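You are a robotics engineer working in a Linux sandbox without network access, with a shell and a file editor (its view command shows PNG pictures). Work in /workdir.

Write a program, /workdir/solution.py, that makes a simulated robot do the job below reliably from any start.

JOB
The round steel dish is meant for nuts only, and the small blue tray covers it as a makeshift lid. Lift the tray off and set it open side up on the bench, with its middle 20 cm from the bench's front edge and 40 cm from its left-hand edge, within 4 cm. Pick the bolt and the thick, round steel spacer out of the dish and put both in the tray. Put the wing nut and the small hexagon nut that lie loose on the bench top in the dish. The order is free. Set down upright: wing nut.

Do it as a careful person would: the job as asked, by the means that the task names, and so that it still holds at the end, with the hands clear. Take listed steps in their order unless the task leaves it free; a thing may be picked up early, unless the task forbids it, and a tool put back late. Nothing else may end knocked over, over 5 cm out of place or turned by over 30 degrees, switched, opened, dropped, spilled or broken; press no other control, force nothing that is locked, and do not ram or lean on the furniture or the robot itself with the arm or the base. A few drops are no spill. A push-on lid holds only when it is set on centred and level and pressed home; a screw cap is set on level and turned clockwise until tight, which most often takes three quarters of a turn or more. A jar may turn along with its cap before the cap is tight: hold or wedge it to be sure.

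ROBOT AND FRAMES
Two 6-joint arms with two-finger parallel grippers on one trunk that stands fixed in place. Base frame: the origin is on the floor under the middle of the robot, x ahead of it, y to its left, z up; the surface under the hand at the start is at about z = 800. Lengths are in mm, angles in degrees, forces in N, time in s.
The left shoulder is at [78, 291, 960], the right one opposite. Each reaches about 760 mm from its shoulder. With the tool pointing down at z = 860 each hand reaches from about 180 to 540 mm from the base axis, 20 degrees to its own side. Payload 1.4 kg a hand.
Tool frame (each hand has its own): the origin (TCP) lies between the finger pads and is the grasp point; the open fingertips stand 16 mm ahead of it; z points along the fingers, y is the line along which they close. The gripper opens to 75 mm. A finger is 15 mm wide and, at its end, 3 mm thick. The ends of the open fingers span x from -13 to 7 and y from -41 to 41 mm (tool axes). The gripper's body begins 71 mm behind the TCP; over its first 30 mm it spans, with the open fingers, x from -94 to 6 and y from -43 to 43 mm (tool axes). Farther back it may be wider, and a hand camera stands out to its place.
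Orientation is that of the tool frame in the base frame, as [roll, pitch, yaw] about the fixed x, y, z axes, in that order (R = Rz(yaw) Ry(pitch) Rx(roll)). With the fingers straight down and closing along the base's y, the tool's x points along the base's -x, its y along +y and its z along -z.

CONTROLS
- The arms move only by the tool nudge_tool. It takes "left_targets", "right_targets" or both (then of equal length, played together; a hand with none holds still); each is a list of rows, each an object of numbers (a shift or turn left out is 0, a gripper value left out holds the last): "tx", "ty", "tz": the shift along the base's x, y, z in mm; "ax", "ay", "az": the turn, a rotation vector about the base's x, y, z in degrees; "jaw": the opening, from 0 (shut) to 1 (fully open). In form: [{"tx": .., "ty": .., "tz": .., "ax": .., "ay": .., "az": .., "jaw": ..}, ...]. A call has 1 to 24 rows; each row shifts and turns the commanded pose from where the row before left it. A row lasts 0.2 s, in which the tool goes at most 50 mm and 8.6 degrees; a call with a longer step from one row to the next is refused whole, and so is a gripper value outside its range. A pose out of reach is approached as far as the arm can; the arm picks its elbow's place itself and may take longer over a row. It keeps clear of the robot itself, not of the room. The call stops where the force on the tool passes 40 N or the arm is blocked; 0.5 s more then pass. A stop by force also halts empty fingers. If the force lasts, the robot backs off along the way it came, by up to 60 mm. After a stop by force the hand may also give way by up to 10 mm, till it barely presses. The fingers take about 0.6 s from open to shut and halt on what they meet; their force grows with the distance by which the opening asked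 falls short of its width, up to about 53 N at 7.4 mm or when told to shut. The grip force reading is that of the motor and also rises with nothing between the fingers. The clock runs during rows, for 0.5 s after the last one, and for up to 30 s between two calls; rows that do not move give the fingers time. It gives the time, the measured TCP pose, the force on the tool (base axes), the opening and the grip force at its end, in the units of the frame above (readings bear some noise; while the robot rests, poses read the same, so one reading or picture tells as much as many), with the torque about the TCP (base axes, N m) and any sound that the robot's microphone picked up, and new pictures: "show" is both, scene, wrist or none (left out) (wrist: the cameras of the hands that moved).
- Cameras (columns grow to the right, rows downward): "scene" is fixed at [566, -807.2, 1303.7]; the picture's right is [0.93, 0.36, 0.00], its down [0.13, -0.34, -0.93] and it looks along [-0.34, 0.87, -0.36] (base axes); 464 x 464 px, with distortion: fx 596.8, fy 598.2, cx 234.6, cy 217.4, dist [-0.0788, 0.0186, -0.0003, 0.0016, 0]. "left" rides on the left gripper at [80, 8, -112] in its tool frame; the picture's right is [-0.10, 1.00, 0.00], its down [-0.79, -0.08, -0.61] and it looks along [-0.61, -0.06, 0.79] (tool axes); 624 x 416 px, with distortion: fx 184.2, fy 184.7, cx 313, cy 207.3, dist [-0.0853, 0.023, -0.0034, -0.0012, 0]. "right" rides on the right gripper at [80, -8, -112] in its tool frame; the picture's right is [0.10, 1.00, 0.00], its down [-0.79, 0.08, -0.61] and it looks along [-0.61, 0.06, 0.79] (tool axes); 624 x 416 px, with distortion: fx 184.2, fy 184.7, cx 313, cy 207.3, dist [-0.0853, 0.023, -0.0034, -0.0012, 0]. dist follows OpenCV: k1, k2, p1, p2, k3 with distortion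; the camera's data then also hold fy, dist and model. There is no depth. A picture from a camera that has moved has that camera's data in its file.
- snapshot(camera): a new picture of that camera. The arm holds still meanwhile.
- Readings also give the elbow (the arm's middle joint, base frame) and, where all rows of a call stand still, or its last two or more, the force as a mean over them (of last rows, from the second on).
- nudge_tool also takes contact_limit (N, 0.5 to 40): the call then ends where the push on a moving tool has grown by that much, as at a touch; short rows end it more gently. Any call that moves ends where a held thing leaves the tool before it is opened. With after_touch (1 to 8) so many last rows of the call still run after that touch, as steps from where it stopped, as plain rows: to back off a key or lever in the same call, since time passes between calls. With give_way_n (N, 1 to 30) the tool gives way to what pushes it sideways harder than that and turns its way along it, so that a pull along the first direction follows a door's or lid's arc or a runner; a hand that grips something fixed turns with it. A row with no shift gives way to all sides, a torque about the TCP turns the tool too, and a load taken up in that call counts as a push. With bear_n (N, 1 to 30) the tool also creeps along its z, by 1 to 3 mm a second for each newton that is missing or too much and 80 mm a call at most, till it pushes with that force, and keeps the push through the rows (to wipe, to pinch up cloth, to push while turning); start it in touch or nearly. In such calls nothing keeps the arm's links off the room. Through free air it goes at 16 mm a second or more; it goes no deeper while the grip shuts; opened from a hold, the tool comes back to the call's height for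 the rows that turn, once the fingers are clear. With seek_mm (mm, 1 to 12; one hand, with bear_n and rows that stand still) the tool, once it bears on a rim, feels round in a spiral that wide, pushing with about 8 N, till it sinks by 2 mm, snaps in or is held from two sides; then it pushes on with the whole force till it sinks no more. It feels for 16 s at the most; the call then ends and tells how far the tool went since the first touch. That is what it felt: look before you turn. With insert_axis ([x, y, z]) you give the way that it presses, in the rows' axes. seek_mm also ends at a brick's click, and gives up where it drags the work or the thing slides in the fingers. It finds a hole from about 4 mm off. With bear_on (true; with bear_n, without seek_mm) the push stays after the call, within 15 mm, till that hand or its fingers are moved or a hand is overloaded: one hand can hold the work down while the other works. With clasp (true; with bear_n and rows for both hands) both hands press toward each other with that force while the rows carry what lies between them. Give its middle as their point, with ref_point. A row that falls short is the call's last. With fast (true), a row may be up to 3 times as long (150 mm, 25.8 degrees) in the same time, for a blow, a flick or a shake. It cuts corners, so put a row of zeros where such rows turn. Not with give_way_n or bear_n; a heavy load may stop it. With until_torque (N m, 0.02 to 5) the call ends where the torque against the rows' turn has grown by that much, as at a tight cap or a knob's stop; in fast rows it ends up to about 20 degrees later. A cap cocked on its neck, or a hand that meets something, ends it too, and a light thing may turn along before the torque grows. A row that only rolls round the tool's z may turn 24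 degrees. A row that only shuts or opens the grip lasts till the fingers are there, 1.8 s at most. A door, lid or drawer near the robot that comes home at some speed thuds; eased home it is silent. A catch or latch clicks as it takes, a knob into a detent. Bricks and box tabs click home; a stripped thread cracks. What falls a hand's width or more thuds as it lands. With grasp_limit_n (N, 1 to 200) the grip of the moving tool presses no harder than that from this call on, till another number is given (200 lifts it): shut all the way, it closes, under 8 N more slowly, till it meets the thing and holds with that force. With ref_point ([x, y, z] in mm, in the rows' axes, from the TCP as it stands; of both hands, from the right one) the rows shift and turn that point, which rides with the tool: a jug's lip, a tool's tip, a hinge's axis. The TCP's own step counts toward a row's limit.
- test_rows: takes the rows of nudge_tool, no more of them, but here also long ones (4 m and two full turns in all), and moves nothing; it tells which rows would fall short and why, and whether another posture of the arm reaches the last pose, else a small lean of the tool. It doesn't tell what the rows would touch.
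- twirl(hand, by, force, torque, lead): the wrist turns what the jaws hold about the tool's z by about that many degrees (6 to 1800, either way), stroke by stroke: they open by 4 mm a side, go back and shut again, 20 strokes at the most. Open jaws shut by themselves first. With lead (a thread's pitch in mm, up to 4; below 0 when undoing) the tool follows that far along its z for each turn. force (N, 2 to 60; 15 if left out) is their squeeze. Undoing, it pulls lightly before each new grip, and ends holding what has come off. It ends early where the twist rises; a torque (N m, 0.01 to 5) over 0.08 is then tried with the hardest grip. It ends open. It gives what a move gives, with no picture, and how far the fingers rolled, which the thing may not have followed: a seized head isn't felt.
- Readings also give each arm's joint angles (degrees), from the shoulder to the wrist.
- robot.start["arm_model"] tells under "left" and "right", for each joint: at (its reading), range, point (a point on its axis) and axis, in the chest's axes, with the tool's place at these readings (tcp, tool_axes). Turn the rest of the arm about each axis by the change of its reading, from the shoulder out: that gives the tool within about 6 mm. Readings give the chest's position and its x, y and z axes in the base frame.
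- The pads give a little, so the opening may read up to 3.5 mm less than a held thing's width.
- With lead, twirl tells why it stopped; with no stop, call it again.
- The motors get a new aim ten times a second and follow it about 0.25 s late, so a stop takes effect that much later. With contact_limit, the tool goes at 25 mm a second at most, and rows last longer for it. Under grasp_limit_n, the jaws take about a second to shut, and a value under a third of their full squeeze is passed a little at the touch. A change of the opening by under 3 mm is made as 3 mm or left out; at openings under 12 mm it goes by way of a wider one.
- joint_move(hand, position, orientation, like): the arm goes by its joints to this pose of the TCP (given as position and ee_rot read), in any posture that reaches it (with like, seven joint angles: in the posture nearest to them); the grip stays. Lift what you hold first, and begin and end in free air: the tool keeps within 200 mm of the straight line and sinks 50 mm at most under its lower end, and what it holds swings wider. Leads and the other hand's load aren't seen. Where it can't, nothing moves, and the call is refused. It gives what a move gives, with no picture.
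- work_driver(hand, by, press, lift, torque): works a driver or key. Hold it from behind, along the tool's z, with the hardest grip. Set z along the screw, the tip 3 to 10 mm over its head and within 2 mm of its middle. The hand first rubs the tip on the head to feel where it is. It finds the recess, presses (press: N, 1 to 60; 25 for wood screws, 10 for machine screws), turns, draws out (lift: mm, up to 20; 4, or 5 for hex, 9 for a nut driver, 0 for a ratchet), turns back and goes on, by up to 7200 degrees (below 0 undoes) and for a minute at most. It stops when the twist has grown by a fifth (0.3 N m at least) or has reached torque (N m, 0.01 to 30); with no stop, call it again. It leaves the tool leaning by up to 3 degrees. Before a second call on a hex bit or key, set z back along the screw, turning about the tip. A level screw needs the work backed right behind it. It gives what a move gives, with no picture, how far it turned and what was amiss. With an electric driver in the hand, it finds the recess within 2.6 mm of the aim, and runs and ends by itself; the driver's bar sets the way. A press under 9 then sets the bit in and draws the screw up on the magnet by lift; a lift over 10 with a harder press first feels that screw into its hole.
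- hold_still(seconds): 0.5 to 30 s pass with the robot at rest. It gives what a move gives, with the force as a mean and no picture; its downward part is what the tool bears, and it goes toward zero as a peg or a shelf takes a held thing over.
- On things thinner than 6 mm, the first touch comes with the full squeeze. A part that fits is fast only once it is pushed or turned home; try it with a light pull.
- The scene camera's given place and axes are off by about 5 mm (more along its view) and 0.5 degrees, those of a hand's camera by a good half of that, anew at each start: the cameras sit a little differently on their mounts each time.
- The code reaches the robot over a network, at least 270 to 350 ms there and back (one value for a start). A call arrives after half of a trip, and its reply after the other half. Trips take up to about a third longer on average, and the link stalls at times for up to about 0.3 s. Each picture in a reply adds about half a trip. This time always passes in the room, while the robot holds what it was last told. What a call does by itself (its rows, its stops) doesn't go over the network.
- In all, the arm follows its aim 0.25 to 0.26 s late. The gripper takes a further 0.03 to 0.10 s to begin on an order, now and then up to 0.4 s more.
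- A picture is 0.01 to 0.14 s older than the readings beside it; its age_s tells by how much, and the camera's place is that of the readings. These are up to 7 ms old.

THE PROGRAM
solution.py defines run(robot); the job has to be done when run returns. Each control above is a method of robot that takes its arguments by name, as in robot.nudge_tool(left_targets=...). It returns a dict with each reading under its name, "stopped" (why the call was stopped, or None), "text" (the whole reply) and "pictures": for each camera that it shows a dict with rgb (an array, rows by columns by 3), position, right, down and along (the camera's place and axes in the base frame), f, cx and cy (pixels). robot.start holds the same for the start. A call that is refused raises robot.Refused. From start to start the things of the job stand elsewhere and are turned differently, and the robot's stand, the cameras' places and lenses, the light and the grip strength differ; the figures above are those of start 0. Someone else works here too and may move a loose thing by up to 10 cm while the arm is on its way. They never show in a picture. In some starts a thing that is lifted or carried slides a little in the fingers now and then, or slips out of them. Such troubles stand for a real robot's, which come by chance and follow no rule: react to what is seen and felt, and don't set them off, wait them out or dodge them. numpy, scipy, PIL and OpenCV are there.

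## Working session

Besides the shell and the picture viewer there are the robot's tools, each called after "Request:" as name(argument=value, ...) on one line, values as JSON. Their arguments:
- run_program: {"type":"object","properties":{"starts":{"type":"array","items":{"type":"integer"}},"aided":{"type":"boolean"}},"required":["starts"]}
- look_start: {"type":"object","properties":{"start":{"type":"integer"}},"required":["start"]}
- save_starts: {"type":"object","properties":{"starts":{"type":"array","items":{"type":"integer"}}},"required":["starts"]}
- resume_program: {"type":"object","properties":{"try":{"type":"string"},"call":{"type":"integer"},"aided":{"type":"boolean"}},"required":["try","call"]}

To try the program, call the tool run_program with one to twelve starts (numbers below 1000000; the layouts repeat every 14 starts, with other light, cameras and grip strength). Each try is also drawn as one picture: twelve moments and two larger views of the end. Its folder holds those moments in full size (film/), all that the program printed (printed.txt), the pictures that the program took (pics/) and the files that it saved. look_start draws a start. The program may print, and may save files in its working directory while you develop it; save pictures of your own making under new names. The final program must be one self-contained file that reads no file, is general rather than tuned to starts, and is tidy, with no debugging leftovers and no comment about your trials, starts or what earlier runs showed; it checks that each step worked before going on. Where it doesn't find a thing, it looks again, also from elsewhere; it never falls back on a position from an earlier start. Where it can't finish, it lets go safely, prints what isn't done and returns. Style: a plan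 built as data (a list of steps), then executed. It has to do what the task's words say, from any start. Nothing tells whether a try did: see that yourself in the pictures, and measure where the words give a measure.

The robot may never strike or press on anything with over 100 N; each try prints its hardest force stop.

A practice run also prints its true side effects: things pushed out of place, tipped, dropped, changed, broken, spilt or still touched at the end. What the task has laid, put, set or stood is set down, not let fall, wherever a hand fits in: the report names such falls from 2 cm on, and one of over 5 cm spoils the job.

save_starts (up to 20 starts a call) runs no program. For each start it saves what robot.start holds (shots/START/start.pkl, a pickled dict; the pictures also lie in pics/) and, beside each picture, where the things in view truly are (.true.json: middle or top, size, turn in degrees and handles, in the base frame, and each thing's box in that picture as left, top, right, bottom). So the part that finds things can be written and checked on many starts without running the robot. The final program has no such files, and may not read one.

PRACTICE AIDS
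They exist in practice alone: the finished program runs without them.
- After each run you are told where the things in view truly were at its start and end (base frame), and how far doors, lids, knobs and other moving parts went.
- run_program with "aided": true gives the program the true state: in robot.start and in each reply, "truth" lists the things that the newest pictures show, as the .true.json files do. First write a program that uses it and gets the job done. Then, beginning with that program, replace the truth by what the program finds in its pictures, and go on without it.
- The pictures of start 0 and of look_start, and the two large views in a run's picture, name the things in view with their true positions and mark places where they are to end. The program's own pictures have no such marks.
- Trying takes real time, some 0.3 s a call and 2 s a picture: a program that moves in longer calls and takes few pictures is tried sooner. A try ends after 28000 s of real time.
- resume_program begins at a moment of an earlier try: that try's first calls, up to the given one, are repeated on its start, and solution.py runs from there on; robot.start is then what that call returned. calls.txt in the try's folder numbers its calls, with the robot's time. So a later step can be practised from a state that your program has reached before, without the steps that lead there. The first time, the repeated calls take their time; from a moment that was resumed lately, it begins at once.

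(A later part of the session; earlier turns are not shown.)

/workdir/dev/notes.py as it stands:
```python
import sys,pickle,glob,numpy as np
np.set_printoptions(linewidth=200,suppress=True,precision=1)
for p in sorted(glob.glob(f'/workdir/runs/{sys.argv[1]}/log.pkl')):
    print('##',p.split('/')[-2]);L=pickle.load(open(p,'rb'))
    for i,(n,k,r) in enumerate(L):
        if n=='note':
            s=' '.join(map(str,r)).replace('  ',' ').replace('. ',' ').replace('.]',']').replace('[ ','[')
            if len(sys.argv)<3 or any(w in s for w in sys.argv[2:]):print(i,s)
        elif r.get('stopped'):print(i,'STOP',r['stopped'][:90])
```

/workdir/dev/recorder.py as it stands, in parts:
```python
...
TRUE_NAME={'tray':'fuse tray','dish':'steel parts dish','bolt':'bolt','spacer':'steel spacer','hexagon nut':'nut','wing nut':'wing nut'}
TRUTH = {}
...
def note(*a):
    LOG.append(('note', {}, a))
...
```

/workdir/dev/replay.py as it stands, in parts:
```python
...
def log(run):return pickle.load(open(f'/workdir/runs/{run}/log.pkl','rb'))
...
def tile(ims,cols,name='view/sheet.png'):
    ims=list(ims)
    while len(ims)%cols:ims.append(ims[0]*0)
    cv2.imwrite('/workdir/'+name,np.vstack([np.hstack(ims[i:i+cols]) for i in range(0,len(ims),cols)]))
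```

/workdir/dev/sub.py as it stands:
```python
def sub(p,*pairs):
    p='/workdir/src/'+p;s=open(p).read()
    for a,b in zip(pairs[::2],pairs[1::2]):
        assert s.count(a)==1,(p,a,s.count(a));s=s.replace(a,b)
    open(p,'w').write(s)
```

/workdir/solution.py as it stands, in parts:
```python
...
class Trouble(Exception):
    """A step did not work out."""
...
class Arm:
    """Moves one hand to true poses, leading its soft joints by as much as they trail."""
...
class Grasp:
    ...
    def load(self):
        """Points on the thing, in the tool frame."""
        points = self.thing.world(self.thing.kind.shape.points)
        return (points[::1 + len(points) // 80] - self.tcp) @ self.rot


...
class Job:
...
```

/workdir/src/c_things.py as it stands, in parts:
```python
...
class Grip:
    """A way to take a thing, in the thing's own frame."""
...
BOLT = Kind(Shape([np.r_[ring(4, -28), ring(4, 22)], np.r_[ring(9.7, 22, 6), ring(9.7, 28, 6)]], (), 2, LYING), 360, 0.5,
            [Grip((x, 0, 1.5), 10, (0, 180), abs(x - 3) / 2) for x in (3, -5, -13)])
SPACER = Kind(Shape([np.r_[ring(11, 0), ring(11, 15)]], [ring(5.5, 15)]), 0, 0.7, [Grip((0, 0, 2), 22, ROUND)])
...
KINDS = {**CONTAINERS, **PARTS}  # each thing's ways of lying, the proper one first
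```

Request:
run_program(starts=[31,35,42,43,44,45,46,47,48,49], aided=true)

```text
start 31: the program ran to its end; ended at 292 s after 135 calls; force stops 0; side effects: none; picture: runs/014_start31/film.png
truly, at the start (base frame, mm): fuse tray middle [434.0, 20.0, 850.0], turned -90.0 degrees; workbench top top [550.0, -40.0, 800.0], turned -90.0 degrees; fuse tray top [434.0, 20.0, 845.0], turned -90.0 degrees; wing nut middle [354.0, 183.0, 810.0], turned 170.0 degrees; nut middle [368.0, 124.0, 804.0], turned -126.0 degrees; steel parts dish middle [434.0, 20.0, 821.0], turned -90.0 degrees; insulating tape middle [534.0, 190.0, 809.0], turned -90.0 degrees; flat screwdriver middle [599.0, 10.0, 815.0], turned -94.0 degrees; sponge middle [600.0, -350.0, 816.0]; cross screwdriver middle [654.0, 0.0, 815.0], turned -82.0 degrees
truly, at the end (base frame, mm): fuse tray middle [482.0, -141.0, 808.0], turned -88.0 degrees; workbench top top [550.0, -40.0, 800.0], turned -90.0 degrees; bolt middle [481.0, -160.0, 813.0], turned -87.0 degrees; fuse tray top [482.0, -141.0, 803.0], turned -88.0 degrees; steel spacer middle [481.0, -110.0, 811.0], turned -89.0 degrees; wing nut middle [436.0, 44.0, 824.0], turned -162.0 degrees; nut dish top [434.0, 20.0, 814.0], turned -90.0 degrees; nut middle [410.0, 21.0, 818.0], turned -127.0 degrees; sponge middle [600.0, -350.0, 816.0]; insulating tape middle [534.0, 190.0, 809.0], turned -90.0 degrees; mains lead plug middle [633.0, -450.0, 825.0], turned -90.0 degrees; bench socket knob middle [670.0, -525.0, 832.0], turned to 45.0 degrees (shut -45.0, open 45.0)
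truly, parts that move: bench socket knob turns from -45 (shut) to 45 (open) degrees: 45 at the start, 45 to 45 on the way, 45 at the end; fan start button slides from 0 (shut) to 4 (open) mm: -0 at the start, -0 to -0 on the way, -0 at the end; fan stop button slides from 0 (shut) to 4 (open) mm: -0 at the start, -0 to -0 on the way, -0 at the end; heater dial turns from 0 (shut) to 270 (open) degrees: 0 at the start, 0 to 0 on the way, 0 at the end
All done.

start 35: the program ran to its end; ended at 282 s after 134 calls; force stops 0; side effects: none; picture: runs/014_start35/film.png
truly, at the start (base frame, mm): fuse tray middle [403.0, 20.0, 850.0], turned -90.0 degrees; workbench top top [550.0, -40.0, 800.0], turned -90.0 degrees; fuse tray top [403.0, 20.0, 845.0], turned -90.0 degrees; steel spacer middle [403.0, -10.0, 821.0], turned -90.0 degrees; wing nut middle [418.0, 199.0, 810.0], turned 177.0 degrees; nut dish top [403.0, 20.0, 814.0], turned -90.0 degrees; nut middle [387.0, 166.0, 804.0], turned -84.0 degrees; steel parts dish middle [403.0, 20.0, 821.0], turned -90.0 degrees; insulating tape middle [503.0, 190.0, 809.0], turned -90.0 degrees; flat screwdriver middle [568.0, 10.0, 815.0], turned -94.0 degrees; cross screwdriver middle [623.0, 0.0, 815.0], turned -82.0 degrees
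truly, at the end (base frame, mm): fuse tray middle [485.0, -136.0, 808.0], turned -88.0 degrees; workbench top top [550.0, -40.0, 800.0], turned -90.0 degrees; bolt middle [485.0, -152.0, 813.0], turned -88.0 degrees; fuse tray top [485.0, -136.0, 803.0], turned -88.0 degrees; steel spacer middle [485.0, -100.0, 811.0], turned -88.0 degrees; wing nut middle [403.0, -4.0, 824.0], turned 176.0 degrees; nut dish top [403.0, 20.0, 814.0], turned -90.0 degrees; nut middle [376.0, 21.0, 818.0], turned -83.0 degrees; sponge middle [600.0, -350.0, 816.0]; insulating tape middle [503.0, 190.0, 809.0], turned -90.0 degrees; mains lead plug middle [633.0, -450.0, 825.0], turned -90.0 degrees; bench socket knob middle [670.0, -525.0, 832.0], turned to 45.0 degrees (shut -45.0, open 45.0); steel parts dish middle [403.0, 20.0, 821.0], turned -90.0 degrees
truly, parts that move: bench socket knob turns from -45 (shut) to 45 (open) degrees: 45 at the start, 45 to 45 on the way, 45 at the end; fan start button slides from 0 (shut) to 4 (open) mm: -0 at the start, -0 to -0 on the way, -0 at the end; fan stop button slides from 0 (shut) to 4 (open) mm: -0 at the start, -0 to -0 on the way, -0 at the end; heater dial turns from 0 (shut) to 270 (open) degrees: 0 at the start, 0 to 0 on the way, 0 at the end
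All done.

start 42: the program ran to its end; ended at 291 s after 136 calls; force stops 0; side effects: none; picture: runs/014_start42/film.png
truly, at the start (base frame, mm): fuse tray middle [353.0, 70.0, 850.0], turned -90.0 degrees; workbench top top [450.0, 10.0, 800.0], turned -90.0 degrees; fuse tray top [353.0, 70.0, 845.0], turned -90.0 degrees; steel spacer middle [353.0, 40.0, 821.0], turned -90.0 degrees; wing nut middle [227.0, 158.0, 810.0], turned 104.0 degrees; nut dish top [353.0, 70.0, 814.0], turned -90.0 degrees; nut middle [403.0, 175.0, 804.0], turned 29.0 degrees; insulating tape middle [453.0, 240.0, 809.0], turned -90.0 degrees; steel parts dish middle [353.0, 70.0, 821.0], turned -90.0 degrees; flat screwdriver middle [518.0, 60.0, 815.0], turned -94.0 degrees; cross screwdriver middle [573.0, 50.0, 815.0], turned -82.0 degrees; sponge middle [500.0, -300.0, 816.0]; spare breaker middle [669.0, 470.0, 1065.0], turned -90.0 degrees
truly, at the end (base frame, mm): fuse tray middle [393.0, -90.0, 808.0], turned -129.0 degrees; workbench top top [450.0, 10.0, 800.0], turned -90.0 degrees; bolt middle [383.0, -101.0, 813.0], turned -110.0 degrees; fuse tray top [393.0, -90.0, 803.0], turned -129.0 degrees; steel spacer middle [413.0, -62.0, 811.0], turned -133.0 degrees; wing nut middle [353.0, 45.0, 824.0], turned 104.0 degrees; nut dish top [353.0, 70.0, 814.0], turned -90.0 degrees; nut middle [331.0, 70.0, 818.0], turned 33.0 degrees; mains lead plug middle [533.0, -400.0, 825.0], turned -90.0 degrees; sponge middle [500.0, -300.0, 816.0]; insulating tape middle [453.0, 240.0, 809.0], turned -90.0 degrees; bench socket knob middle [570.0, -475.0, 832.0], turned to 45.0 degrees (shut -45.0, open 45.0); mains lead connector middle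 [478.0, -706.0, 810.0], turned 0.0 degrees; steel parts dish middle [353.0, 70.0, 821.0], turned -90.0 degrees; fuse test button middle [698.0, -450.0, 876.0], slid to -0.0 (shut 0.0, open 4.0); heater dial middle [704.0, -290.0, 878.0], turned to 0.0 degrees (shut 0.0, open 270.0)
truly, parts that move: third spare breaker switch turns from 0 (shut) to 76 (open) degrees: -0 at the start, -0 to -0 on the way, -0 at the end; second spare breaker switch turns from 0 (shut) to 76 (open) degrees: -0 at the start, -0 to -0 on the way, -0 at the end; bench socket knob turns from -45 (shut) to 45 (open) degrees: 45 at the start, 45 to 45 on the way, 45 at the end; fuse test button slides from 0 (shut) to 4 (open) mm: -0 at the start, -0 to -0 on the way, -0 at the end; fan start button slides from 0 (shut) to 4 (open) mm: -0 at the start, -0 to -0 on the way, -0 at the end; top middle parts cabinet drawer slides from 0 (shut) to 125 (open) mm: 0 at the start, 0 to 0 on the way, 0 at the end; bottom middle parts cabinet drawer slides from 0 (shut) to 125 (open) mm: 0 at the start, 0 to 0 on the way, 0 at the end; fan stop button slides from 0 (shut) to 4 (open) mm: -0 at the start, -0 to -0 on the way, -0 at the end
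All done.

start 43: the program ran to its end; ended at 307 s after 150 calls; force stops 0; side effects: none; picture: runs/014_start43/film.png
truly, at the start (base frame, mm): fuse tray middle [418.0, -30.0, 850.0], turned -90.0 degrees; workbench top top [550.0, -90.0, 800.0], turned -90.0 degrees; fuse tray top [418.0, -30.0, 845.0], turned -90.0 degrees; steel spacer middle [418.0, -60.0, 821.0], turned -90.0 degrees; wing nut middle [408.0, 139.0, 810.0], turned -83.0 degrees; nut middle [478.0, 79.0, 804.0], turned -19.0 degrees; steel parts dish middle [418.0, -30.0, 821.0], turned -90.0 degrees; insulating tape middle [518.0, 140.0, 809.0], turned -90.0 degrees; flat screwdriver middle [583.0, -40.0, 815.0], turned -94.0 degrees; cross screwdriver middle [638.0, -50.0, 815.0], turned -82.0 degrees; sponge middle [600.0, -400.0, 816.0]
truly, at the end (base frame, mm): fuse tray middle [490.0, -191.0, 808.0], turned -89.0 degrees; workbench top top [550.0, -90.0, 800.0], turned -90.0 degrees; bolt middle [491.0, -214.0, 813.0], turned -70.0 degrees; fuse tray top [490.0, -191.0, 803.0], turned -89.0 degrees; steel spacer middle [490.0, -161.0, 811.0], turned -90.0 degrees; wing nut middle [418.0, -7.0, 824.0], turned -113.0 degrees; nut dish top [418.0, -30.0, 814.0], turned -90.0 degrees; nut middle [398.0, -38.0, 818.0], turned -21.0 degrees; sponge middle [600.0, -400.0, 816.0]; mains lead plug middle [633.0, -500.0, 825.0], turned -90.0 degrees; insulating tape middle [518.0, 140.0, 809.0], turned -90.0 degrees; bench socket knob middle [670.0, -575.0, 832.0], turned to 45.0 degrees (shut -45.0, open 45.0); steel parts dish middle [418.0, -30.0, 821.0], turned -90.0 degrees
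truly, parts that move: bench socket knob turns from -45 (shut) to 45 (open) degrees: 45 at the start, 45 to 45 on the way, 45 at the end; third spare breaker switch turns from 0 (shut) to 76 (open) degrees: -0 at the start, -0 to -0 on the way, -0 at the end; fourth spare breaker switch turns from 0 (shut) to 76 (open) degrees: -0 at the start, -0 to -0 on the way, -0 at the end; fan start button slides from 0 (shut) to 4 (open) mm: -0 at the start, -0 to -0 on the way, -0 at the end; fan stop button slides from 0 (shut) to 4 (open) mm: -0 at the start, -0 to -0 on the way, -0 at the end; heater dial turns from 0 (shut) to 270 (open) degrees: 0 at the start, 0 to 0 on the way, 0 at the end; fuse test button slides from 0 (shut) to 4 (open) mm: -0 at the start, -0 to -0 on the way, -0 at the end
All done.

start 44: the program ran to its end; ended at 283 s after 130 calls; force stops 0; side effects: none; picture: runs/014_start44/film.png
truly, at the start (base frame, mm): fuse tray middle [424.0, 20.0, 850.0], turned -90.0 degrees; workbench top top [500.0, -40.0, 800.0], turned -90.0 degrees; fuse tray top [424.0, 20.0, 845.0], turned -90.0 degrees; wing nut middle [316.0, 159.0, 810.0], turned 37.0 degrees; nut dish top [424.0, 20.0, 814.0], turned -90.0 degrees; nut middle [368.0, 199.0, 804.0], turned 146.0 degrees; steel parts dish middle [424.0, 20.0, 821.0], turned -90.0 degrees; insulating tape middle [524.0, 190.0, 809.0], turned -90.0 degrees; flat screwdriver middle [589.0, 10.0, 815.0], turned -94.0 degrees; cross screwdriver middle [644.0, 0.0, 815.0], turned -82.0 degrees; sponge middle [550.0, -350.0, 816.0]
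truly, at the end (base frame, mm): fuse tray middle [438.0, -138.0, 808.0], turned -89.0 degrees; workbench top top [500.0, -40.0, 800.0], turned -90.0 degrees; bolt middle [436.0, -162.0, 813.0], turned -119.0 degrees; fuse tray top [438.0, -138.0, 803.0], turned -89.0 degrees; steel spacer middle [437.0, -112.0, 811.0], turned -89.0 degrees; wing nut middle [423.0, -3.0, 824.0], turned 38.0 degrees; nut dish top [424.0, 20.0, 814.0], turned -90.0 degrees; nut middle [401.0, 24.0, 818.0], turned 146.0 degrees; sponge middle [550.0, -350.0, 816.0]; mains lead plug middle [583.0, -450.0, 825.0], turned -90.0 degrees; insulating tape middle [524.0, 190.0, 809.0], turned -90.0 degrees; bench socket knob middle [620.0, -525.0, 832.0], turned to 45.0 degrees (shut -45.0, open 45.0); spare breaker middle [718.0, 420.0, 1065.0], turned -90.0 degrees; steel parts dish middle [424.0, 20.0, 821.0], turned -90.0 degrees; mains lead connector middle [528.0, -756.0, 810.0], turned 0.0 degrees
truly, parts that move: third spare breaker switch turns from 0 (shut) to 76 (open) degrees: -0 at the start, -0 to -0 on the way, -0 at the end; second spare breaker switch turns from 0 (shut) to 76 (open) degrees: -0 at the start, -0 to -0 on the way, -0 at the end; bench socket knob turns from -45 (shut) to 45 (open) degrees: 45 at the start, 45 to 45 on the way, 45 at the end; top left parts cabinet drawer slides from 0 (shut) to 125 (open) mm: 0 at the start, 0 to 0 on the way, 0 at the end; fan start button slides from 0 (shut) to 4 (open) mm: -0 at the start, -0 to -0 on the way, -0 at the end; fan stop button slides from 0 (shut) to 4 (open) mm: -0 at the start, -0 to -0 on the way, -0 at the end; heater dial turns from 0 (shut) to 270 (open) degrees: 0 at the start, 0 to 0 on the way,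 0 at the end
All done.

start 45: the program ran to its end; ended at 285 s after 138 calls; force stops 0; side effects: none; picture: runs/014_start45/film.png
truly, at the start (base frame, mm): fuse tray middle [434.0, 20.0, 850.0], turned -90.0 degrees; workbench top top [550.0, -40.0, 800.0], turned -90.0 degrees; fuse tray top [434.0, 20.0, 845.0], turned -90.0 degrees; steel spacer middle [434.0, -10.0, 821.0], turned -90.0 degrees; wing nut middle [354.0, 183.0, 810.0], turned 170.0 degrees; nut dish top [434.0, 20.0, 814.0], turned -90.0 degrees; nut middle [368.0, 124.0, 804.0], turned -126.0 degrees; steel parts dish middle [434.0, 20.0, 821.0], turned -90.0 degrees; insulating tape middle [534.0, 190.0, 809.0], turned -90.0 degrees; flat screwdriver middle [599.0, 10.0, 815.0], turned -94.0 degrees; sponge middle [600.0, -350.0, 816.0]; cross screwdriver middle [654.0, 0.0, 815.0], turned -82.0 degrees
truly, at the end (base frame, mm): fuse tray middle [491.0, -139.0, 808.0], turned -89.0 degrees; workbench top top [550.0, -40.0, 800.0], turned -90.0 degrees; bolt middle [490.0, -164.0, 813.0], turned -69.0 degrees; fuse tray top [491.0, -139.0, 803.0], turned -89.0 degrees; steel spacer middle [491.0, -105.0, 811.0], turned -90.0 degrees; wing nut middle [434.0, 44.0, 824.0], turned -166.0 degrees; nut dish top [434.0, 20.0, 814.0], turned -90.0 degrees; nut middle [412.0, 21.0, 818.0], turned -129.0 degrees; sponge middle [600.0, -350.0, 816.0]; mains lead plug middle [633.0, -450.0, 825.0], turned -90.0 degrees; insulating tape middle [534.0, 190.0, 809.0], turned -90.0 degrees; bench socket knob middle [670.0, -525.0, 832.0], turned to 45.0 degrees (shut -45.0, open 45.0)
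truly, parts that move: bench socket knob turns from -45 (shut) to 45 (open) degrees: 45 at the start, 45 to 45 on the way, 45 at the end; fan start button slides from 0 (shut) to 4 (open) mm: -0 at the start, -0 to -0 on the way, -0 at the end; fan stop button slides from 0 (shut) to 4 (open) mm: -0 at the start, -0 to -0 on the way, -0 at the end; heater dial turns from 0 (shut) to 270 (open) degrees: 0 at the start, 0 to 0 on the way, 0 at the end
All done.

start 46: the program ran to its end; ended at 291 s after 133 calls; force stops 0; side effects: none; picture: runs/014_start46/film.png
truly, at the start (base frame, mm): fuse tray middle [373.0, 20.0, 850.0], turned -90.0 degrees; workbench top top [450.0, -40.0, 800.0], turned -90.0 degrees; bolt middle [373.0, 40.0, 823.0], turned -90.0 degrees; fuse tray top [373.0, 20.0, 845.0], turned -90.0 degrees; wing nut middle [227.0, 156.0, 810.0], turned -154.0 degrees; nut dish top [373.0, 20.0, 814.0], turned -90.0 degrees; nut middle [255.0, 200.0, 804.0], turned -24.0 degrees; steel parts dish middle [373.0, 20.0, 821.0], turned -90.0 degrees; insulating tape middle [473.0, 190.0, 809.0], turned -90.0 degrees; flat screwdriver middle [538.0, 10.0, 815.0], turned -94.0 degrees; sponge middle [500.0, -350.0, 816.0]; cross screwdriver middle [593.0, 0.0, 815.0], turned -82.0 degrees; fan start button middle [698.0, -205.0, 876.0], slid to -0.0 (shut 0.0, open 4.0); mains lead plug middle [533.0, -450.0, 825.0], turned -90.0 degrees; fan stop button middle [698.0, -265.0, 876.0], slid to -0.0 (shut 0.0, open 4.0)
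truly, at the end (base frame, mm): fuse tray middle [388.0, -140.0, 808.0], turned -88.0 degrees; workbench top top [450.0, -40.0, 800.0], turned -90.0 degrees; bolt middle [388.0, -163.0, 813.0], turned -68.0 degrees; fuse tray top [388.0, -140.0, 803.0], turned -88.0 degrees; steel spacer middle [389.0, -109.0, 811.0], turned -89.0 degrees; wing nut middle [351.0, 20.0, 824.0], turned -155.0 degrees; nut dish top [373.0, 20.0, 814.0], turned -90.0 degrees; nut middle [375.0, -5.0, 818.0], turned -21.0 degrees; sponge middle [500.0, -350.0, 816.0]; mains lead plug middle [533.0, -450.0, 825.0], turned -90.0 degrees; insulating tape middle [473.0, 190.0, 809.0], turned -90.0 degrees; bench socket knob middle [570.0, -525.0, 832.0], turned to 45.0 degrees (shut -45.0, open 45.0); fuse test button middle [698.0, -500.0, 876.0], slid to -0.0 (shut 0.0, open 4.0); heater dial middle [704.0, -340.0, 878.0], turned to 0.0 degrees (shut 0.0, open 270.0); mains lead connector middle [478.0, -756.0, 810.0], turned 0.0 degrees; steel parts dish middle [373.0, 20.0, 821.0], turned -90.0 degrees
truly, parts that move: fan start button slides from 0 (shut) to 4 (open) mm: -0 at the start, -0 to -0 on the way, -0 at the end; fan stop button slides from 0 (shut) to 4 (open) mm: -0 at the start, -0 to -0 on the way, -0 at the end; third spare breaker switch turns from 0 (shut) to 76 (open) degrees: -0 at the start, -0 to -0 on the way, -0 at the end; second spare breaker switch turns from 0 (shut) to 76 (open) degrees: -0 at the start, -0 to -0 on the way, -0 at the end; bench socket knob turns from -45 (shut) to 45 (open) degrees: 45 at the start, 45 to 45 on the way, 45 at the end; fuse test button slides from 0 (shut) to 4 (open) mm: -0 at the start, -0 to -0 on the way, -0 at the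 end; top left parts cabinet drawer slides from 0 (shut) to 125 (open) mm: 0 at the start, 0 to 0 on the way, 0 at the end; first spare breaker switch turns from 0 (shut) to 76 (open) degrees: -0 at the start, -0 to -0 on the way, -0 at the end
All done.

start 47: the program ran to its end; ended at 351 s after 156 calls; force stops 0; side effects: none; picture: runs/014_start47/film.png
truly, at the start (base frame, mm): fuse tray middle [512.0, 20.0, 850.0], turned -90.0 degrees; workbench top top [500.0, -40.0, 800.0], turned -90.0 degrees; fuse tray top [512.0, 20.0, 845.0], turned -90.0 degrees; steel spacer middle [512.0, -10.0, 821.0], turned -90.0 degrees; wing nut middle [432.0, 167.0, 810.0], turned -31.0 degrees; nut dish top [512.0, 20.0, 814.0], turned -90.0 degrees; nut middle [493.0, 187.0, 804.0], turned -149.0 degrees; steel parts dish middle [512.0, 20.0, 821.0], turned -90.0 degrees; insulating tape middle [612.0, 190.0, 809.0], turned -90.0 degrees; sponge middle [550.0, -350.0, 816.0]; flat screwdriver middle [677.0, 10.0, 815.0], turned -94.0 degrees
truly, at the end (base frame, mm): fuse tray middle [437.0, -139.0, 808.0], turned -90.0 degrees; workbench top top [500.0, -40.0, 800.0], turned -90.0 degrees; bolt middle [437.0, -120.0, 813.0], turned -78.0 degrees; fuse tray top [437.0, -139.0, 803.0], turned -90.0 degrees; steel spacer middle [440.0, -167.0, 811.0], turned -90.0 degrees; wing nut middle [526.0, -3.0, 824.0], turned -43.0 degrees; nut dish top [512.0, 20.0, 814.0], turned -90.0 degrees; nut middle [487.0, 32.0, 818.0], turned -24.0 degrees; sponge middle [550.0, -350.0, 816.0]; mains lead plug middle [583.0, -450.0, 825.0], turned -90.0 degrees; bench socket knob middle [620.0, -525.0, 832.0], turned to 45.0 degrees (shut -45.0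, open 45.0); spare breaker middle [719.0, 420.0, 1065.0], turned -90.0 degrees; insulating tape middle [612.0, 190.0, 809.0], turned -90.0 degrees; spare breaker middle [719.0, 480.0, 1065.0], turned -90.0 degrees
truly, parts that move: third spare breaker switch turns from 0 (shut) to 76 (open) degrees: -0 at the start, -0 to -0 on the way, -0 at the end; second spare breaker switch turns from 0 (shut) to 76 (open) degrees: -0 at the start, -0 to -0 on the way, -0 at the end; bench socket knob turns from -45 (shut) to 45 (open) degrees: 45 at the start, 45 to 45 on the way, 45 at the end; fan start button slides from 0 (shut) to 4 (open) mm: -0 at the start, -0 to -0 on the way, -0 at the end; top left parts cabinet drawer slides from 0 (shut) to 125 (open) mm: 0 at the start, 0 to 0 on the way, 0 at the end; fan stop button slides from 0 (shut) to 4 (open) mm: -0 at the start, -0 to -0 on the way, -0 at the end; heater dial turns from 0 (shut) to 270 (open) degrees: 0 at the start, 0 to 0 on the way, 0 at the end; bottom middle parts cabinet drawer slides from 0 (shut) to 125 (open) mm: 0 at the start, 0 to 0 on the way, 0 at the end
All done.

start 48: the program ran to its end; ended at 398 s after 182 calls; force stops 0; side effects: none; picture: runs/014_start48/film.png
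truly, at the start (base frame, mm): fuse tray middle [371.0, 70.0, 850.0], turned -90.0 degrees; workbench top top [450.0, 10.0, 800.0], turned -90.0 degrees; fuse tray top [371.0, 70.0, 845.0], turned -90.0 degrees; steel spacer middle [371.0, 40.0, 821.0], turned -90.0 degrees; wing nut middle [262.0, 103.0, 810.0], turned -23.0 degrees; nut dish top [371.0, 70.0, 814.0], turned -90.0 degrees; nut middle [473.0, 125.0, 804.0], turned 106.0 degrees; insulating tape middle [471.0, 240.0, 809.0], turned -90.0 degrees; steel parts dish middle [371.0, 70.0, 821.0], turned -90.0 degrees; flat screwdriver middle [536.0, 60.0, 815.0], turned -94.0 degrees; cross screwdriver middle [591.0, 50.0, 815.0], turned -82.0 degrees; sponge middle [500.0, -300.0, 816.0]; spare breaker middle [669.0, 470.0, 1065.0], turned -90.0 degrees
truly, at the end (base frame, mm): fuse tray middle [390.0, -96.0, 808.0], turned -131.0 degrees; workbench top top [450.0, 10.0, 800.0], turned -90.0 degrees; bolt middle [398.0, -83.0, 809.0], turned -156.0 degrees; fuse tray top [390.0, -96.0, 803.0], turned -131.0 degrees; steel spacer middle [374.0, -112.0, 811.0], turned -60.0 degrees; wing nut middle [372.0, 47.0, 824.0], turned -22.0 degrees; nut dish top [371.0, 70.0, 814.0], turned -90.0 degrees; nut middle [350.0, 69.0, 818.0], turned 108.0 degrees; mains lead plug middle [533.0, -400.0, 825.0], turned -90.0 degrees; sponge middle [500.0, -300.0, 816.0]; insulating tape middle [471.0, 240.0, 809.0], turned -90.0 degrees; bench socket knob middle [570.0, -475.0, 832.0], turned to 45.0 degrees (shut -45.0, open 45.0); spare breaker middle [669.0, 470.0, 1065.0], turned -90.0 degrees; mains lead connector middle [478.0, -706.0, 810.0], turned 0.0 degrees; steel parts dish middle [371.0, 70.0, 821.0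], turned -90.0 degrees; spare breaker middle [669.0, 530.0, 1065.0], turned -90.0 degrees
truly, parts that move: third spare breaker switch turns from 0 (shut) to 76 (open) degrees: -0 at the start, -0 to -0 on the way, -0 at the end; second spare breaker switch turns from 0 (shut) to 76 (open) degrees: -0 at the start, -0 to -0 on the way, -0 at the end; bench socket knob turns from -45 (shut) to 45 (open) degrees: 45 at the start, 45 to 45 on the way, 45 at the end; fuse test button slides from 0 (shut) to 4 (open) mm: -0 at the start, -0 to -0 on the way, -0 at the end; fan start button slides from 0 (shut) to 4 (open) mm: -0 at the start, -0 to -0 on the way, -0 at the end; top middle parts cabinet drawer slides from 0 (shut) to 125 (open) mm: 0 at the start, 0 to 0 on the way, 0 at the end; bottom middle parts cabinet drawer slides from 0 (shut) to 125 (open) mm: 0 at the start, 0 to 0 on the way, 0 at the end; fan stop button slides from 0 (shut) to 4 (open) mm: -0 at the start, -0 to -0 on the way, -0 at the end
Moving the bolt into the tray: stopped in row 12 (left hand): the held thing left the tool; the commanded pose is now the measured one
Moving the bolt into the tray: there is no clear way
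Moving the bolt into the tray: there is no clear way
Moving the bolt into the tray: there is no clear way
All done.

start 49: the program ran to its end; ended at 284 s after 136 calls; force stops 0; side effects: none; picture: runs/014_start49/film.png
truly, at the start (base frame, mm): fuse tray middle [403.0, 20.0, 850.0], turned -90.0 degrees; workbench top top [550.0, -40.0, 800.0], turned -90.0 degrees; fuse tray top [403.0, 20.0, 845.0], turned -90.0 degrees; wing nut middle [418.0, 199.0, 810.0], turned 177.0 degrees; nut dish top [403.0, 20.0, 814.0], turned -90.0 degrees; nut middle [387.0, 166.0, 804.0], turned -84.0 degrees; steel parts dish middle [403.0, 20.0, 821.0], turned -90.0 degrees; insulating tape middle [503.0, 190.0, 809.0], turned -90.0 degrees; flat screwdriver middle [568.0, 10.0, 815.0], turned -94.0 degrees; cross screwdriver middle [623.0, 0.0, 815.0], turned -82.0 degrees
truly, at the end (base frame, mm): fuse tray middle [483.0, -139.0, 808.0], turned -90.0 degrees; workbench top top [550.0, -40.0, 800.0], turned -90.0 degrees; bolt middle [483.0, -160.0, 813.0], turned -71.0 degrees; fuse tray top [483.0, -139.0, 803.0], turned -90.0 degrees; steel spacer middle [482.0, -108.0, 811.0], turned -89.0 degrees; wing nut middle [403.0, -5.0, 824.0], turned 178.0 degrees; nut dish top [403.0, 20.0, 814.0], turned -90.0 degrees; nut middle [378.0, 20.0, 818.0], turned -81.0 degrees; insulating tape middle [503.0, 190.0, 809.0], turned -90.0 degrees; sponge middle [600.0, -350.0, 816.0]; mains lead plug middle [633.0, -450.0, 825.0], turned -90.0 degrees; bench socket knob middle [670.0, -525.0, 832.0], turned to 45.0 degrees (shut -45.0, open 45.0); steel parts dish middle [403.0, 20.0, 821.0], turned -90.0 degrees
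truly, parts that move: bench socket knob turns from -45 (shut) to 45 (open) degrees: 45 at the start, 45 to 45 on the way, 45 at the end; fan start button slides from 0 (shut) to 4 (open) mm: -0 at the start, -0 to -0 on the way, -0 at the end; fan stop button slides from 0 (shut) to 4 (open) mm: -0 at the start, -0 to -0 on the way, -0 at the end; heater dial turns from 0 (shut) to 270 (open) degrees: 0 at the start, 0 to 0 on the way, 0 at the end
All done.
```

```bash
cd /workdir/dev && python3 notes.py '014_start48' | cut -c1-200; cat /workdir/runs/014_start48/printed.txt | head; cat trace.py; cat replay.py
```

```text
## 014_start48
41 spot tray n12 r450 1.22 k0 [373 66 842] 91 err [0.1 1.7 0 ] 1 tilt 0 3.1s
42 spot wing nut n12 r450 1.18 k0 [263 101 800] 159 err [-0.1 0.2 0 ] 2 tilt 0 6.2s
43 spot hexagon nut n12 r450 1.22 k0 [473 123 800] 47 err [-0.6 -0.3 0 ] 1 tilt 0 2.2s
46 spot tray n1 r18 1.22 k0 [372 69 842] 90 err [-0.8 1.6 0 ] 0 tilt 0 0.1s
52 pick tray left [-90  0  0] (np.int64(0), 33.5, 6) open 23 gap 1.9 cost 0
59 spot tray n1 r18 0.72 k0 [390 -95 800] 52 err [-1.4 -2.1 0 ] 1 tilt 0 0.1s
64 spot dish n2 r18 1.34 k0 [371 67 800] 0 err [-0.9 0.1 0 ] 0 tilt 0 0.1s
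65 spot bolt n2 r130 1.48 k0 [372 87 814] 92 err [0.3 -0.1 0 ] 1 tilt 0 5.2s
66 spot spacer n2 r130 1.29 k0 [371 37 814] 0 err [-0.6 0.1 0 ] 0 tilt 0 0.7s
69 spot bolt n1 r18 0.82 k0 [371 87 814] 90 err [-0.5 -0.4 0 ] 0 tilt 0 0.4s
78 pick bolt left [-90  0  0] (3, 0, 1.5) open 30 gap 8.5 cost 1
79 STOP stopped in row 12 (left hand): the held thing left the tool; the commanded pose is now the
86 spot bolt n2 r170 1.17 k0 [418 -16 800] 0 err [-0  5.2 9 ] -6 tilt 119 6.0s
93 spot bolt n2 r170 1.24 k0 [418 -16 800] 0 err [0.2 4.4 9 ] -6 tilt 119 5.7s
100 spot bolt n2 r170 0.88 k0 [425 -15 800] 1 err [6.6 4.9 9 ] -5 tilt 119 5.3s
104 spot bolt n1 r18 0.75 k0 [418 -16 800] 3 err [0.6 3.4 9 ] -3 tilt 119 0.4s
111 spot bolt n2 r170 0.99 k0 [418 -16 800] 3 err [1.1 3.9 9 ] -3 tilt 119 6.0s
114 spot spacer n1 r18 1.09 k0 [371 41 814] 0 err [0.4 1.7 0 ] 0 tilt 0 0.5s
121 pick spacer right [90 0 0] (0, 0, 2) open 42 gap 20.0 cost 3
124 spot tray n1 r18 0.72 k0 [389 -93 800] 49 err [-0.3 1.1 0 ] -0 tilt 0 0.1s
130 spot spacer n1 r18 0.91 k0 [372 -109 804] 0 err [-0.2 3.2 -0.5] 0 tilt 0 0.3s
134 spot hexagon nut n1 r18 0.91 k0 [472 124 800] 47 err [-0.9 -0.2 0 ] 1 tilt 0 0.4s
143 pick hexagon nut left [-13  0  0] (0, 0, 0.5) open 36 gap 15.2 cost 0
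146 spot dish n1 r18 1.02 k0 [372 69 800] 0 err [1.5 -0.6 0 ] 0 tilt 0 0.1s
152 spot hexagon nut n1 r18 0.98 k0 [349 70 814] 44 err [0 0.6 0 ] -4 tilt 0 0.4s
155 spot wing nut n1 r18 0.87 k0 [262 104 800] 158 err [0.3 0.2 0 ] 1 tilt 0 0.4s
164 pick wing nut left [-22 -5  0] (0, 0, 0.5) open 32 gap 11.5 cost 4
167 spot dish n1 r18 1.22 k0 [371 70 800] 0 err [0.8 0.2 0 ] 0 tilt 0 0.1s
173 spot wing nut n1 r18 1.14 k0 [371 48 814] 157 err [-0.8 0.6 0 ] -1 tilt 0 0.3s
178 spot tray n2 r18 0.72 k0 [389 -93 800] 49 err [-0  1.2 0 ] 0 tilt 0 0.2s
179 spot spacer n2 r18 1.15 k0 [373 -111 804] 0 err [0.3 0.1 -0.5] 0 tilt 0 0.6s
184 spot dish n2 r18 1.40 k0 [371 70 800] 0 err [0.5 -0.2 0 ] 0 tilt 0 0.1s
185 spot hexagon nut n2 r18 1.21 k0 [349 70 814] -12 err [-0.2 0.5 0 ] -0 tilt 0 0.6s
186 spot wing nut n2 r18 1.27 k0 [371 48 814] 159 err [-0.7 0.6 0 ] 1 tilt 0 0.7s
190 spot bolt n1 r18 0.88 k0 [418 -15 800] 3 err [0.5 3.4 9 ] -3 tilt 119 0.4s
198 pick bolt right [3 0 0] (3, 0, 1.5) open 17 gap 8.9 cost 91
201 spot tray n1 r18 0.72 k0 [389 -94 800] 49 err [-0  1.4 0 ] -0 tilt 0 0.1s
207 spot bolt n1 r18 0.83 k0 [397 -81 804] 23 err [0.1 2.2 6.5] -1 tilt 172 0.4s
212 spot tray n2 r18 0.72 k0 [389 -94 800] 49 err [-0.1 2.2 0 ] -0 tilt 0 0.1s
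213 spot bolt n2 r18 1.25 k0 [397 -82 804] 23 err [0 1.7 6.5] -1 tilt 172 0.7s
214 spot spacer n2 r18 1.61 k0 [373 -111 804] 0 err [-0  1.4 -0.5] 0 tilt 0 0.5s
219 spot dish n2 r18 1.16 k0 [371 71 800] 0 err [1.1 1 0 ] 0 tilt 0 0.1s
220 spot hexagon nut n2 r18 1.15 k0 [350 71 814] 49 err [1 2 0] 1 tilt 0 0.6s
221 spot wing nut n2 r18 0.95 k0 [371 48 814] 157 err [-0.2 1.3 0 ] -1 tilt 0 0.7s
Moving the bolt into the tray: stopped in row 12 (left hand): the held thing left the tool; the commanded pose is now the measured one
Moving the bolt into the tray: there is no clear way
Moving the bolt into the tray: there is no clear way
Moving the bolt into the tray: there is no clear way
All done.
import sys,pickle,numpy as np
np.set_printoptions(linewidth=200,suppress=True,precision=1)
L=pickle.load(open(f'/workdir/runs/{sys.argv[1]}/log.pkl','rb'));a,b=int(sys.argv[2]),int(sys.argv[3]);last={}
for i,(n,k,r) in enumerate(L):
    ch=''
    if n!='note':
        for t in r.get('truth',[]) or []:
            if 'centre' in t and t['name'] in('fuse tray','steel parts dish','bolt','steel spacer','wing nut','nut'):
                x=(*map(int,t['centre']),int(t['yaw']),t['tilt'])
                if last.get(t['name'],x)!=x:ch+=f" <{t['name'].split()[-1]} {x}>"
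                last[t['name']]=x
    if not a<=i<b:continue
    if n=='note':print(i,'note',*r);continue
    if n=='snapshot':print(i,'snap',k['camera'],ch);continue
    if n=='start':continue
    h='left' if 'left_targets' in k else 'right';rows=k.get(h+'_targets',[{}])
    print(i,h[0],len(rows),'j',rows[0].get('jaw') and round(rows[0]['jaw']*75),np.array(r[h+'_position']),np.array(r[h+'_ee_rot']).round(),'Fz',r[h+'_contact_force'][2],'gap',r[h+'_finger_gap'],r[h+'_gripper_force'],(r['stopped'] or '')[:70],ch)
import sys,pickle,time,os,glob
def lib(*files):
    src=''.join(open('/workdir/src/'+f).read() for f in files);exec(compile(src,'lib','exec'),globals())
lib(*sorted(f for f in os.listdir('/workdir/src') if f.endswith('.py')))
np.set_printoptions(linewidth=200,suppress=True,precision=2);cv2.setNumThreads(1)
TRUE_NAME={'tray':'fuse tray','dish':'steel parts dish','bolt':'bolt','spacer':'steel spacer','hexagon nut':'nut','wing nut':'wing nut'}
RUNS=[os.path.basename(p) for p in sorted(glob.glob('/workdir/runs/01[01]_*'))]+['009_start0','009_start13','005_start2']
def log(run):return pickle.load(open(f'/workdir/runs/{run}/log.pkl','rb'))
def views_of(L):
    st=L[0][2];ch={h:Chain(st,h) for h in HANDS};last=st;out=[];T={}
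    for i,(n,k,r) in enumerate(L):
        if n=='note':continue
        for t in r.get('truth',[]):T[(t['name'],'centre' in t)]=t
        if 'left_position' in r:last=r
        if n=='snapshot':
            v=View({**last,'pictures':r['pictures']},ch[k['camera']]);v.truth=dict(T);v.index=i;v.held=v.gap<22 and last[k['camera']+'_gripper_force']>20;out.append(v)
    return ch,out
def cached(run):return pickle.load(open('/workdir/view/%s.pkl'%run,'rb'))
def true_place(cal,v,name):
    T=v.truth
    if (TRUE_NAME[name],True) not in T:return None
    t=T[(TRUE_NAME[name],True)];top=cal.views[-1].truth[('workbench top',False)]['top']
    return cal.bench.world(np.r_[t['centre'][:2],t['foot_top_z'][0]]-[top[0]-260,top[1]+300,800]),t['yaw']+cal.bench.yaw,t['tilt']
def crop(v,centre,half,scale,curves=(),text=''):
    c=v.pixels(np.array(centre,float));M=np.array([[scale,0,half*scale-c[0]*scale],[0,scale,half*scale-c[1]*scale]])
    im=cv2.warpAffine(v.rgb[...,::-1],M,(int(2*half*scale),)*2,flags=cv2.INTER_CUBIC)
    for P in curves:
        for p in v.pixels(P)@M[:,:2].T+M[:,2]:cv2.circle(im,tuple(np.round(p*16).astype(int)),14,(0,0,255),-1,cv2.LINE_AA,4)
    cv2.putText(im,f'{v.index} {text}',(4,16),0,0.5,(0,255,255),1);return im
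def tile(ims,cols,name='view/sheet.png'):
    ims=list(ims)
    while len(ims)%cols:ims.append(ims[0]*0)
    cv2.imwrite('/workdir/'+name,np.vstack([np.hstack(ims[i:i+cols]) for i in range(0,len(ims),cols)]))
```

View /workdir/runs/014_start48/film.png

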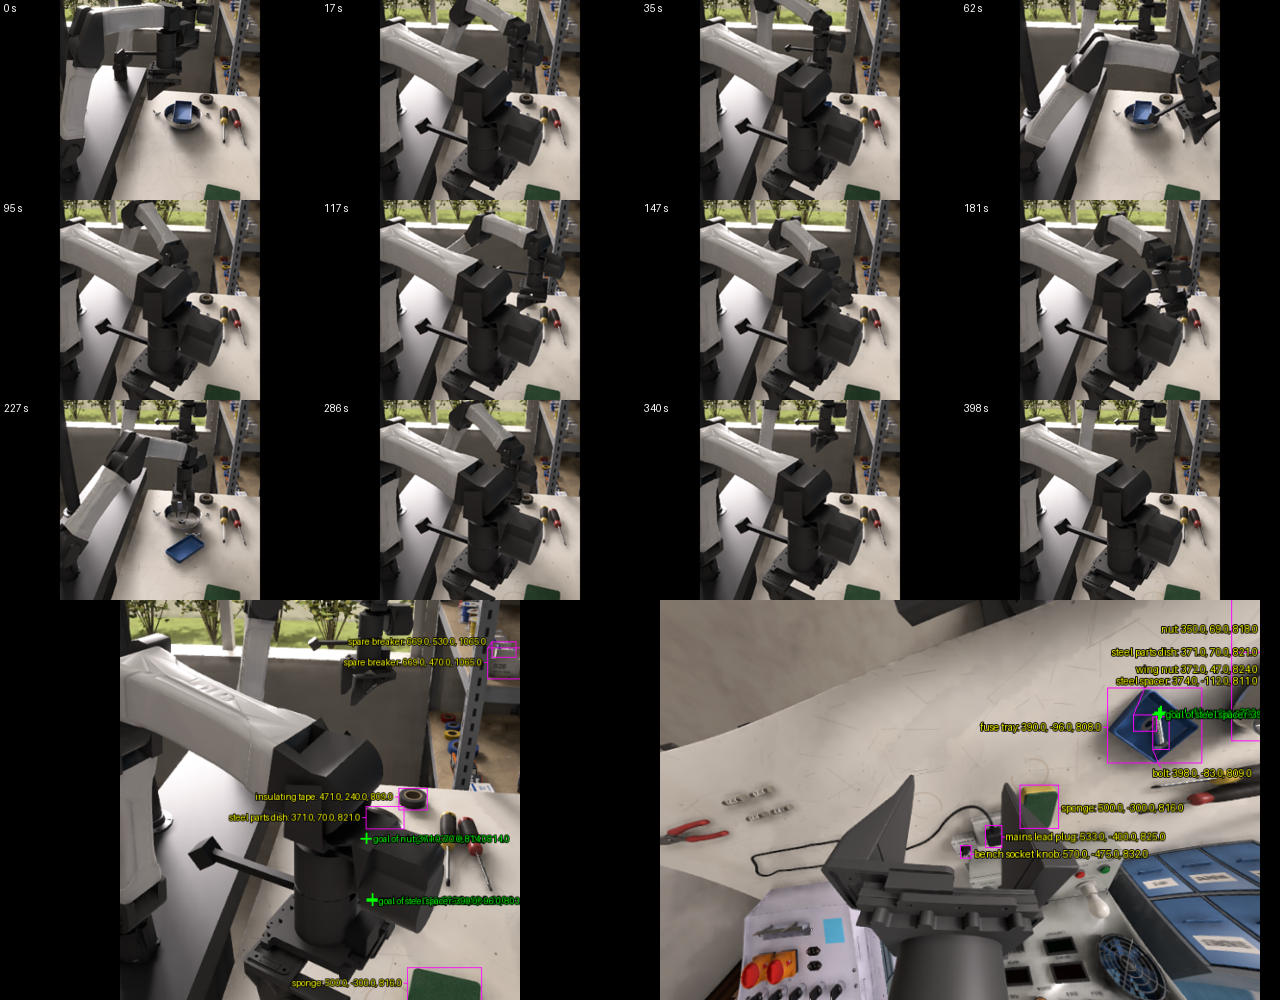

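```bash
cd /workdir && python3 dev/trace.py 014_start48 70 84 | cut -c1-220; cd dev; export OMP_NUM_THREADS=1 OPENBLAS_NUM_THREADS=1; python3 - <<'E'
from replay import *
L=log('014_start48')
ims=[]
for i,(n,k,r) in enumerate(L):
    if n=='snapshot' and 80<i<105:
        ims.append(list(r['pictures'].values())[0]['rgb'][...,::-1].copy());cv2.putText(ims[-1],str(i),(5,20),0,.6,(0,255,255),2)
tile(ims[:4],2)
E
```

```text
70 l 1 j 30 [366.7  88.7 853.7] [180.   2.  94.] Fz 0.9 gap 29.6 0.1  
71 l 3 j None [363.8  89.2 853.2] [180.   1.  93.] Fz -0.2 gap 29.6 0.0  
72 l 2 j None [364.8  90.  853.2] [180.   1.  94.] Fz -1.3 gap 29.6 0.0  
73 l 1 j None [365.3  89.1 853.8] [180.   2.  94.] Fz -1.0 gap 29.6 0.1  
74 l 6 j None [364.9  89.8 835.4] [180.   2.  94.] Fz 2.0 gap 29.6 0.0  
75 l 3 j None [364.9  89.  829.6] [180.   2.  94.] Fz 2.8 gap 29.6 0.1  
76 l 1 j 0.0 [366.1  88.6 829.8] [179.   2.  93.] Fz 3.5 gap 8.5 54.0   <bolt (370, 90, 823, -91, 0)>
77 l 8 j None [364.5  88.9 849.1] [-180.    1.   93.] Fz -2.9 gap 8.5 53.7   <bolt (369, 90, 841, -91, 1)>
78 note pick bolt left [-90.   0.   0.] (3, 0, 1.5) open 30 gap 8.5 cost 1
79 l 15 j None [398.  -36.8 877.1] [178.   1.  47.] Fz -0.3 gap 0.0 41.5 stopped in row 12 (left hand): the held thing left the tool; the comma  <tray (391, -94, 808, -131, 0)> <bolt (418, -18, 806, -174, 119)>
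80 l 1 j 12 [397.9 -36.9 877.1] [178.   1.  47.] Fz 1.1 gap 11.8 0.0  
81 l 1 j None [397.7 -36.2 882.8] [178.   1.  47.] Fz -1.0 gap 11.8 0.0  
82 l 13 j 75 [404.9 -70.6 892.6] [-179.   21.  108.] Fz -1.6 gap 75.1 0.1  
83 snap left 
```

View /workdir/view/sheet.png

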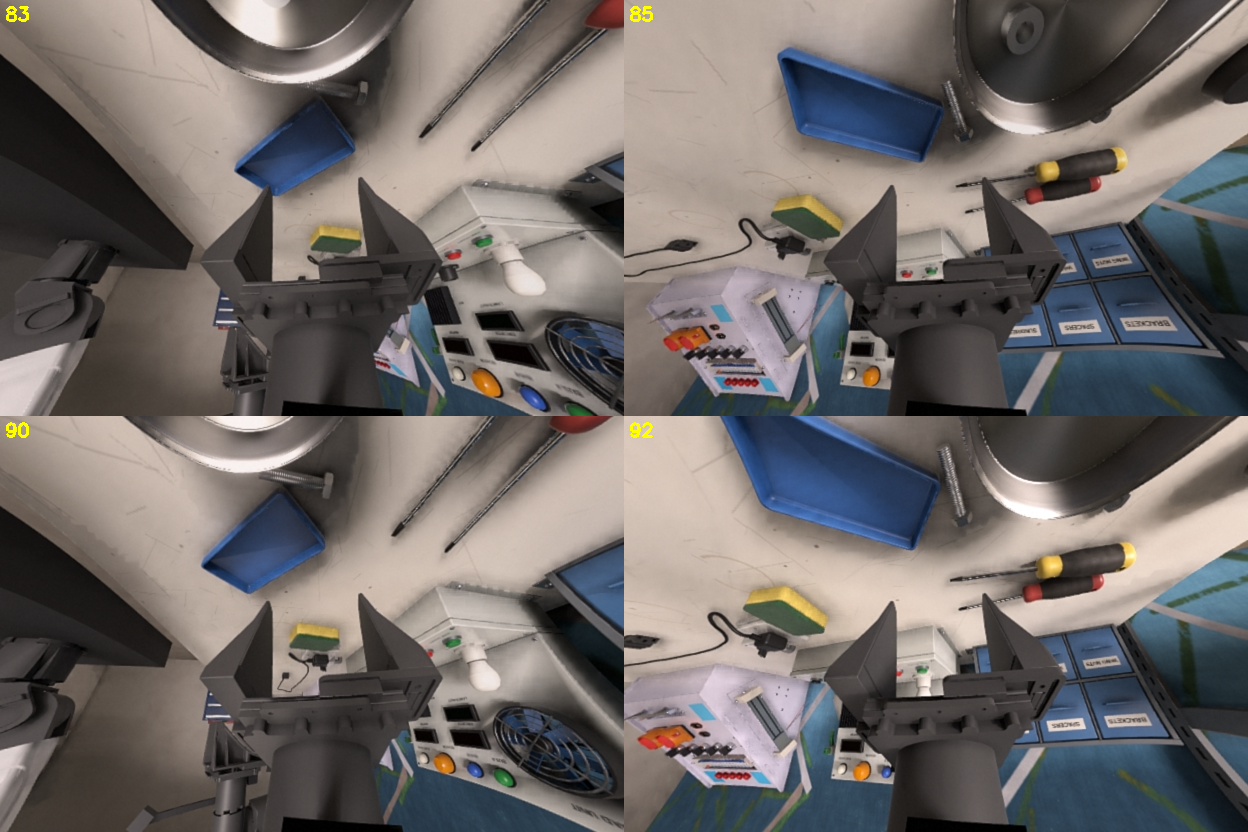

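```bash
cd /workdir && cat > dev/slip.py <<'E'


# ---- development hook: let things go in mid carry
SLIPS = set(SLIP_NAMES)
_carry, _call = Job.carry, Arm.call
ARMED = []
def carry(s, drop):
    name = next(n for n, ks in KINDS.items() if s.held.thing.kind in ks)
    if name in SLIPS:
        SLIPS.discard(name); ARMED.append(name)
    _carry(s, drop)
def call(s, rows, **o):
    if not ARMED: return _call(s, rows, **o)
    name = ARMED.pop()
    rng = np.random.default_rng(int(abs(s.q).sum() * 1e4))
    rows = [dict(r) for r in rows]
    k = int(rng.integers(0, len(rows)))
    rows = rows[:k + 1] + [dict(r) for r in rows[k + 1:k + 2]] + [{'tx': 0.0}, {'tx': 0.0}]
    rows[k]['jaw'] = (s.gap + 9) / 75
    note('SLIP', name, k)
    _call(s, rows[-24:], **o)
    s.aim = s.q
    note('LANDED', name, {k: v for k, v in TRUTH.get((TRUE_NAME[name], True), {}).items() if k in ('centre', 'yaw', 'tilt', 'foot_top_z')})
    s.gap = 0.0
    raise Trouble('dev slip')
Job.carry, Arm.call = carry, call
E
cat > dev/build_slip.sh <<'E'
#!/bin/bash
cd /workdir; (cat src/*.py dev/recorder.py; echo "SLIP_NAMES = $1"; cat dev/slip.py) > solution.py; python3 -m py_compile solution.py
E
chmod +x dev/build_slip.sh; cd dev; python3 - <<'E'
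from sub import sub
sub('c_things.py', """            [Grip((x, 0, 1.5), 10, (0, 180), abs(x - 3) / 2) for x in (3, -5, -13)])""",
"""            [Grip((x, 0, 1.5), 10, (0, 180), abs(x - 3) / 2) for x in (3, -5, -13, 10, -22)]
            + [Grip((25, 0, 3), 18, (0, 180), 15)])""")
E
cd ..; dev/build_slip.sh "['bolt','spacer','hexagon nut','wing nut']"; python3 - <<'E'
import pickle
L=pickle.load(open('/workdir/runs/014_start48/log.pkl','rb'))
print([t for t in L[-1][2]['truth']][:2] if L[-1][0]!='note' else 0)
E
```

```text
[{'name': 'fuse tray', 'centre': [390.0, -96.0, 808.0], 'size': [130.0, 70.0, 16.0], 'yaw': -131.0, 'tilt': 0, 'foot_top_z': [800.0, 816.0]}, {'name': 'workbench top', 'top': [450.0, 10.0, 800.0], 'size': [540.0, 440.0], 'yaw': -90.0}]
```

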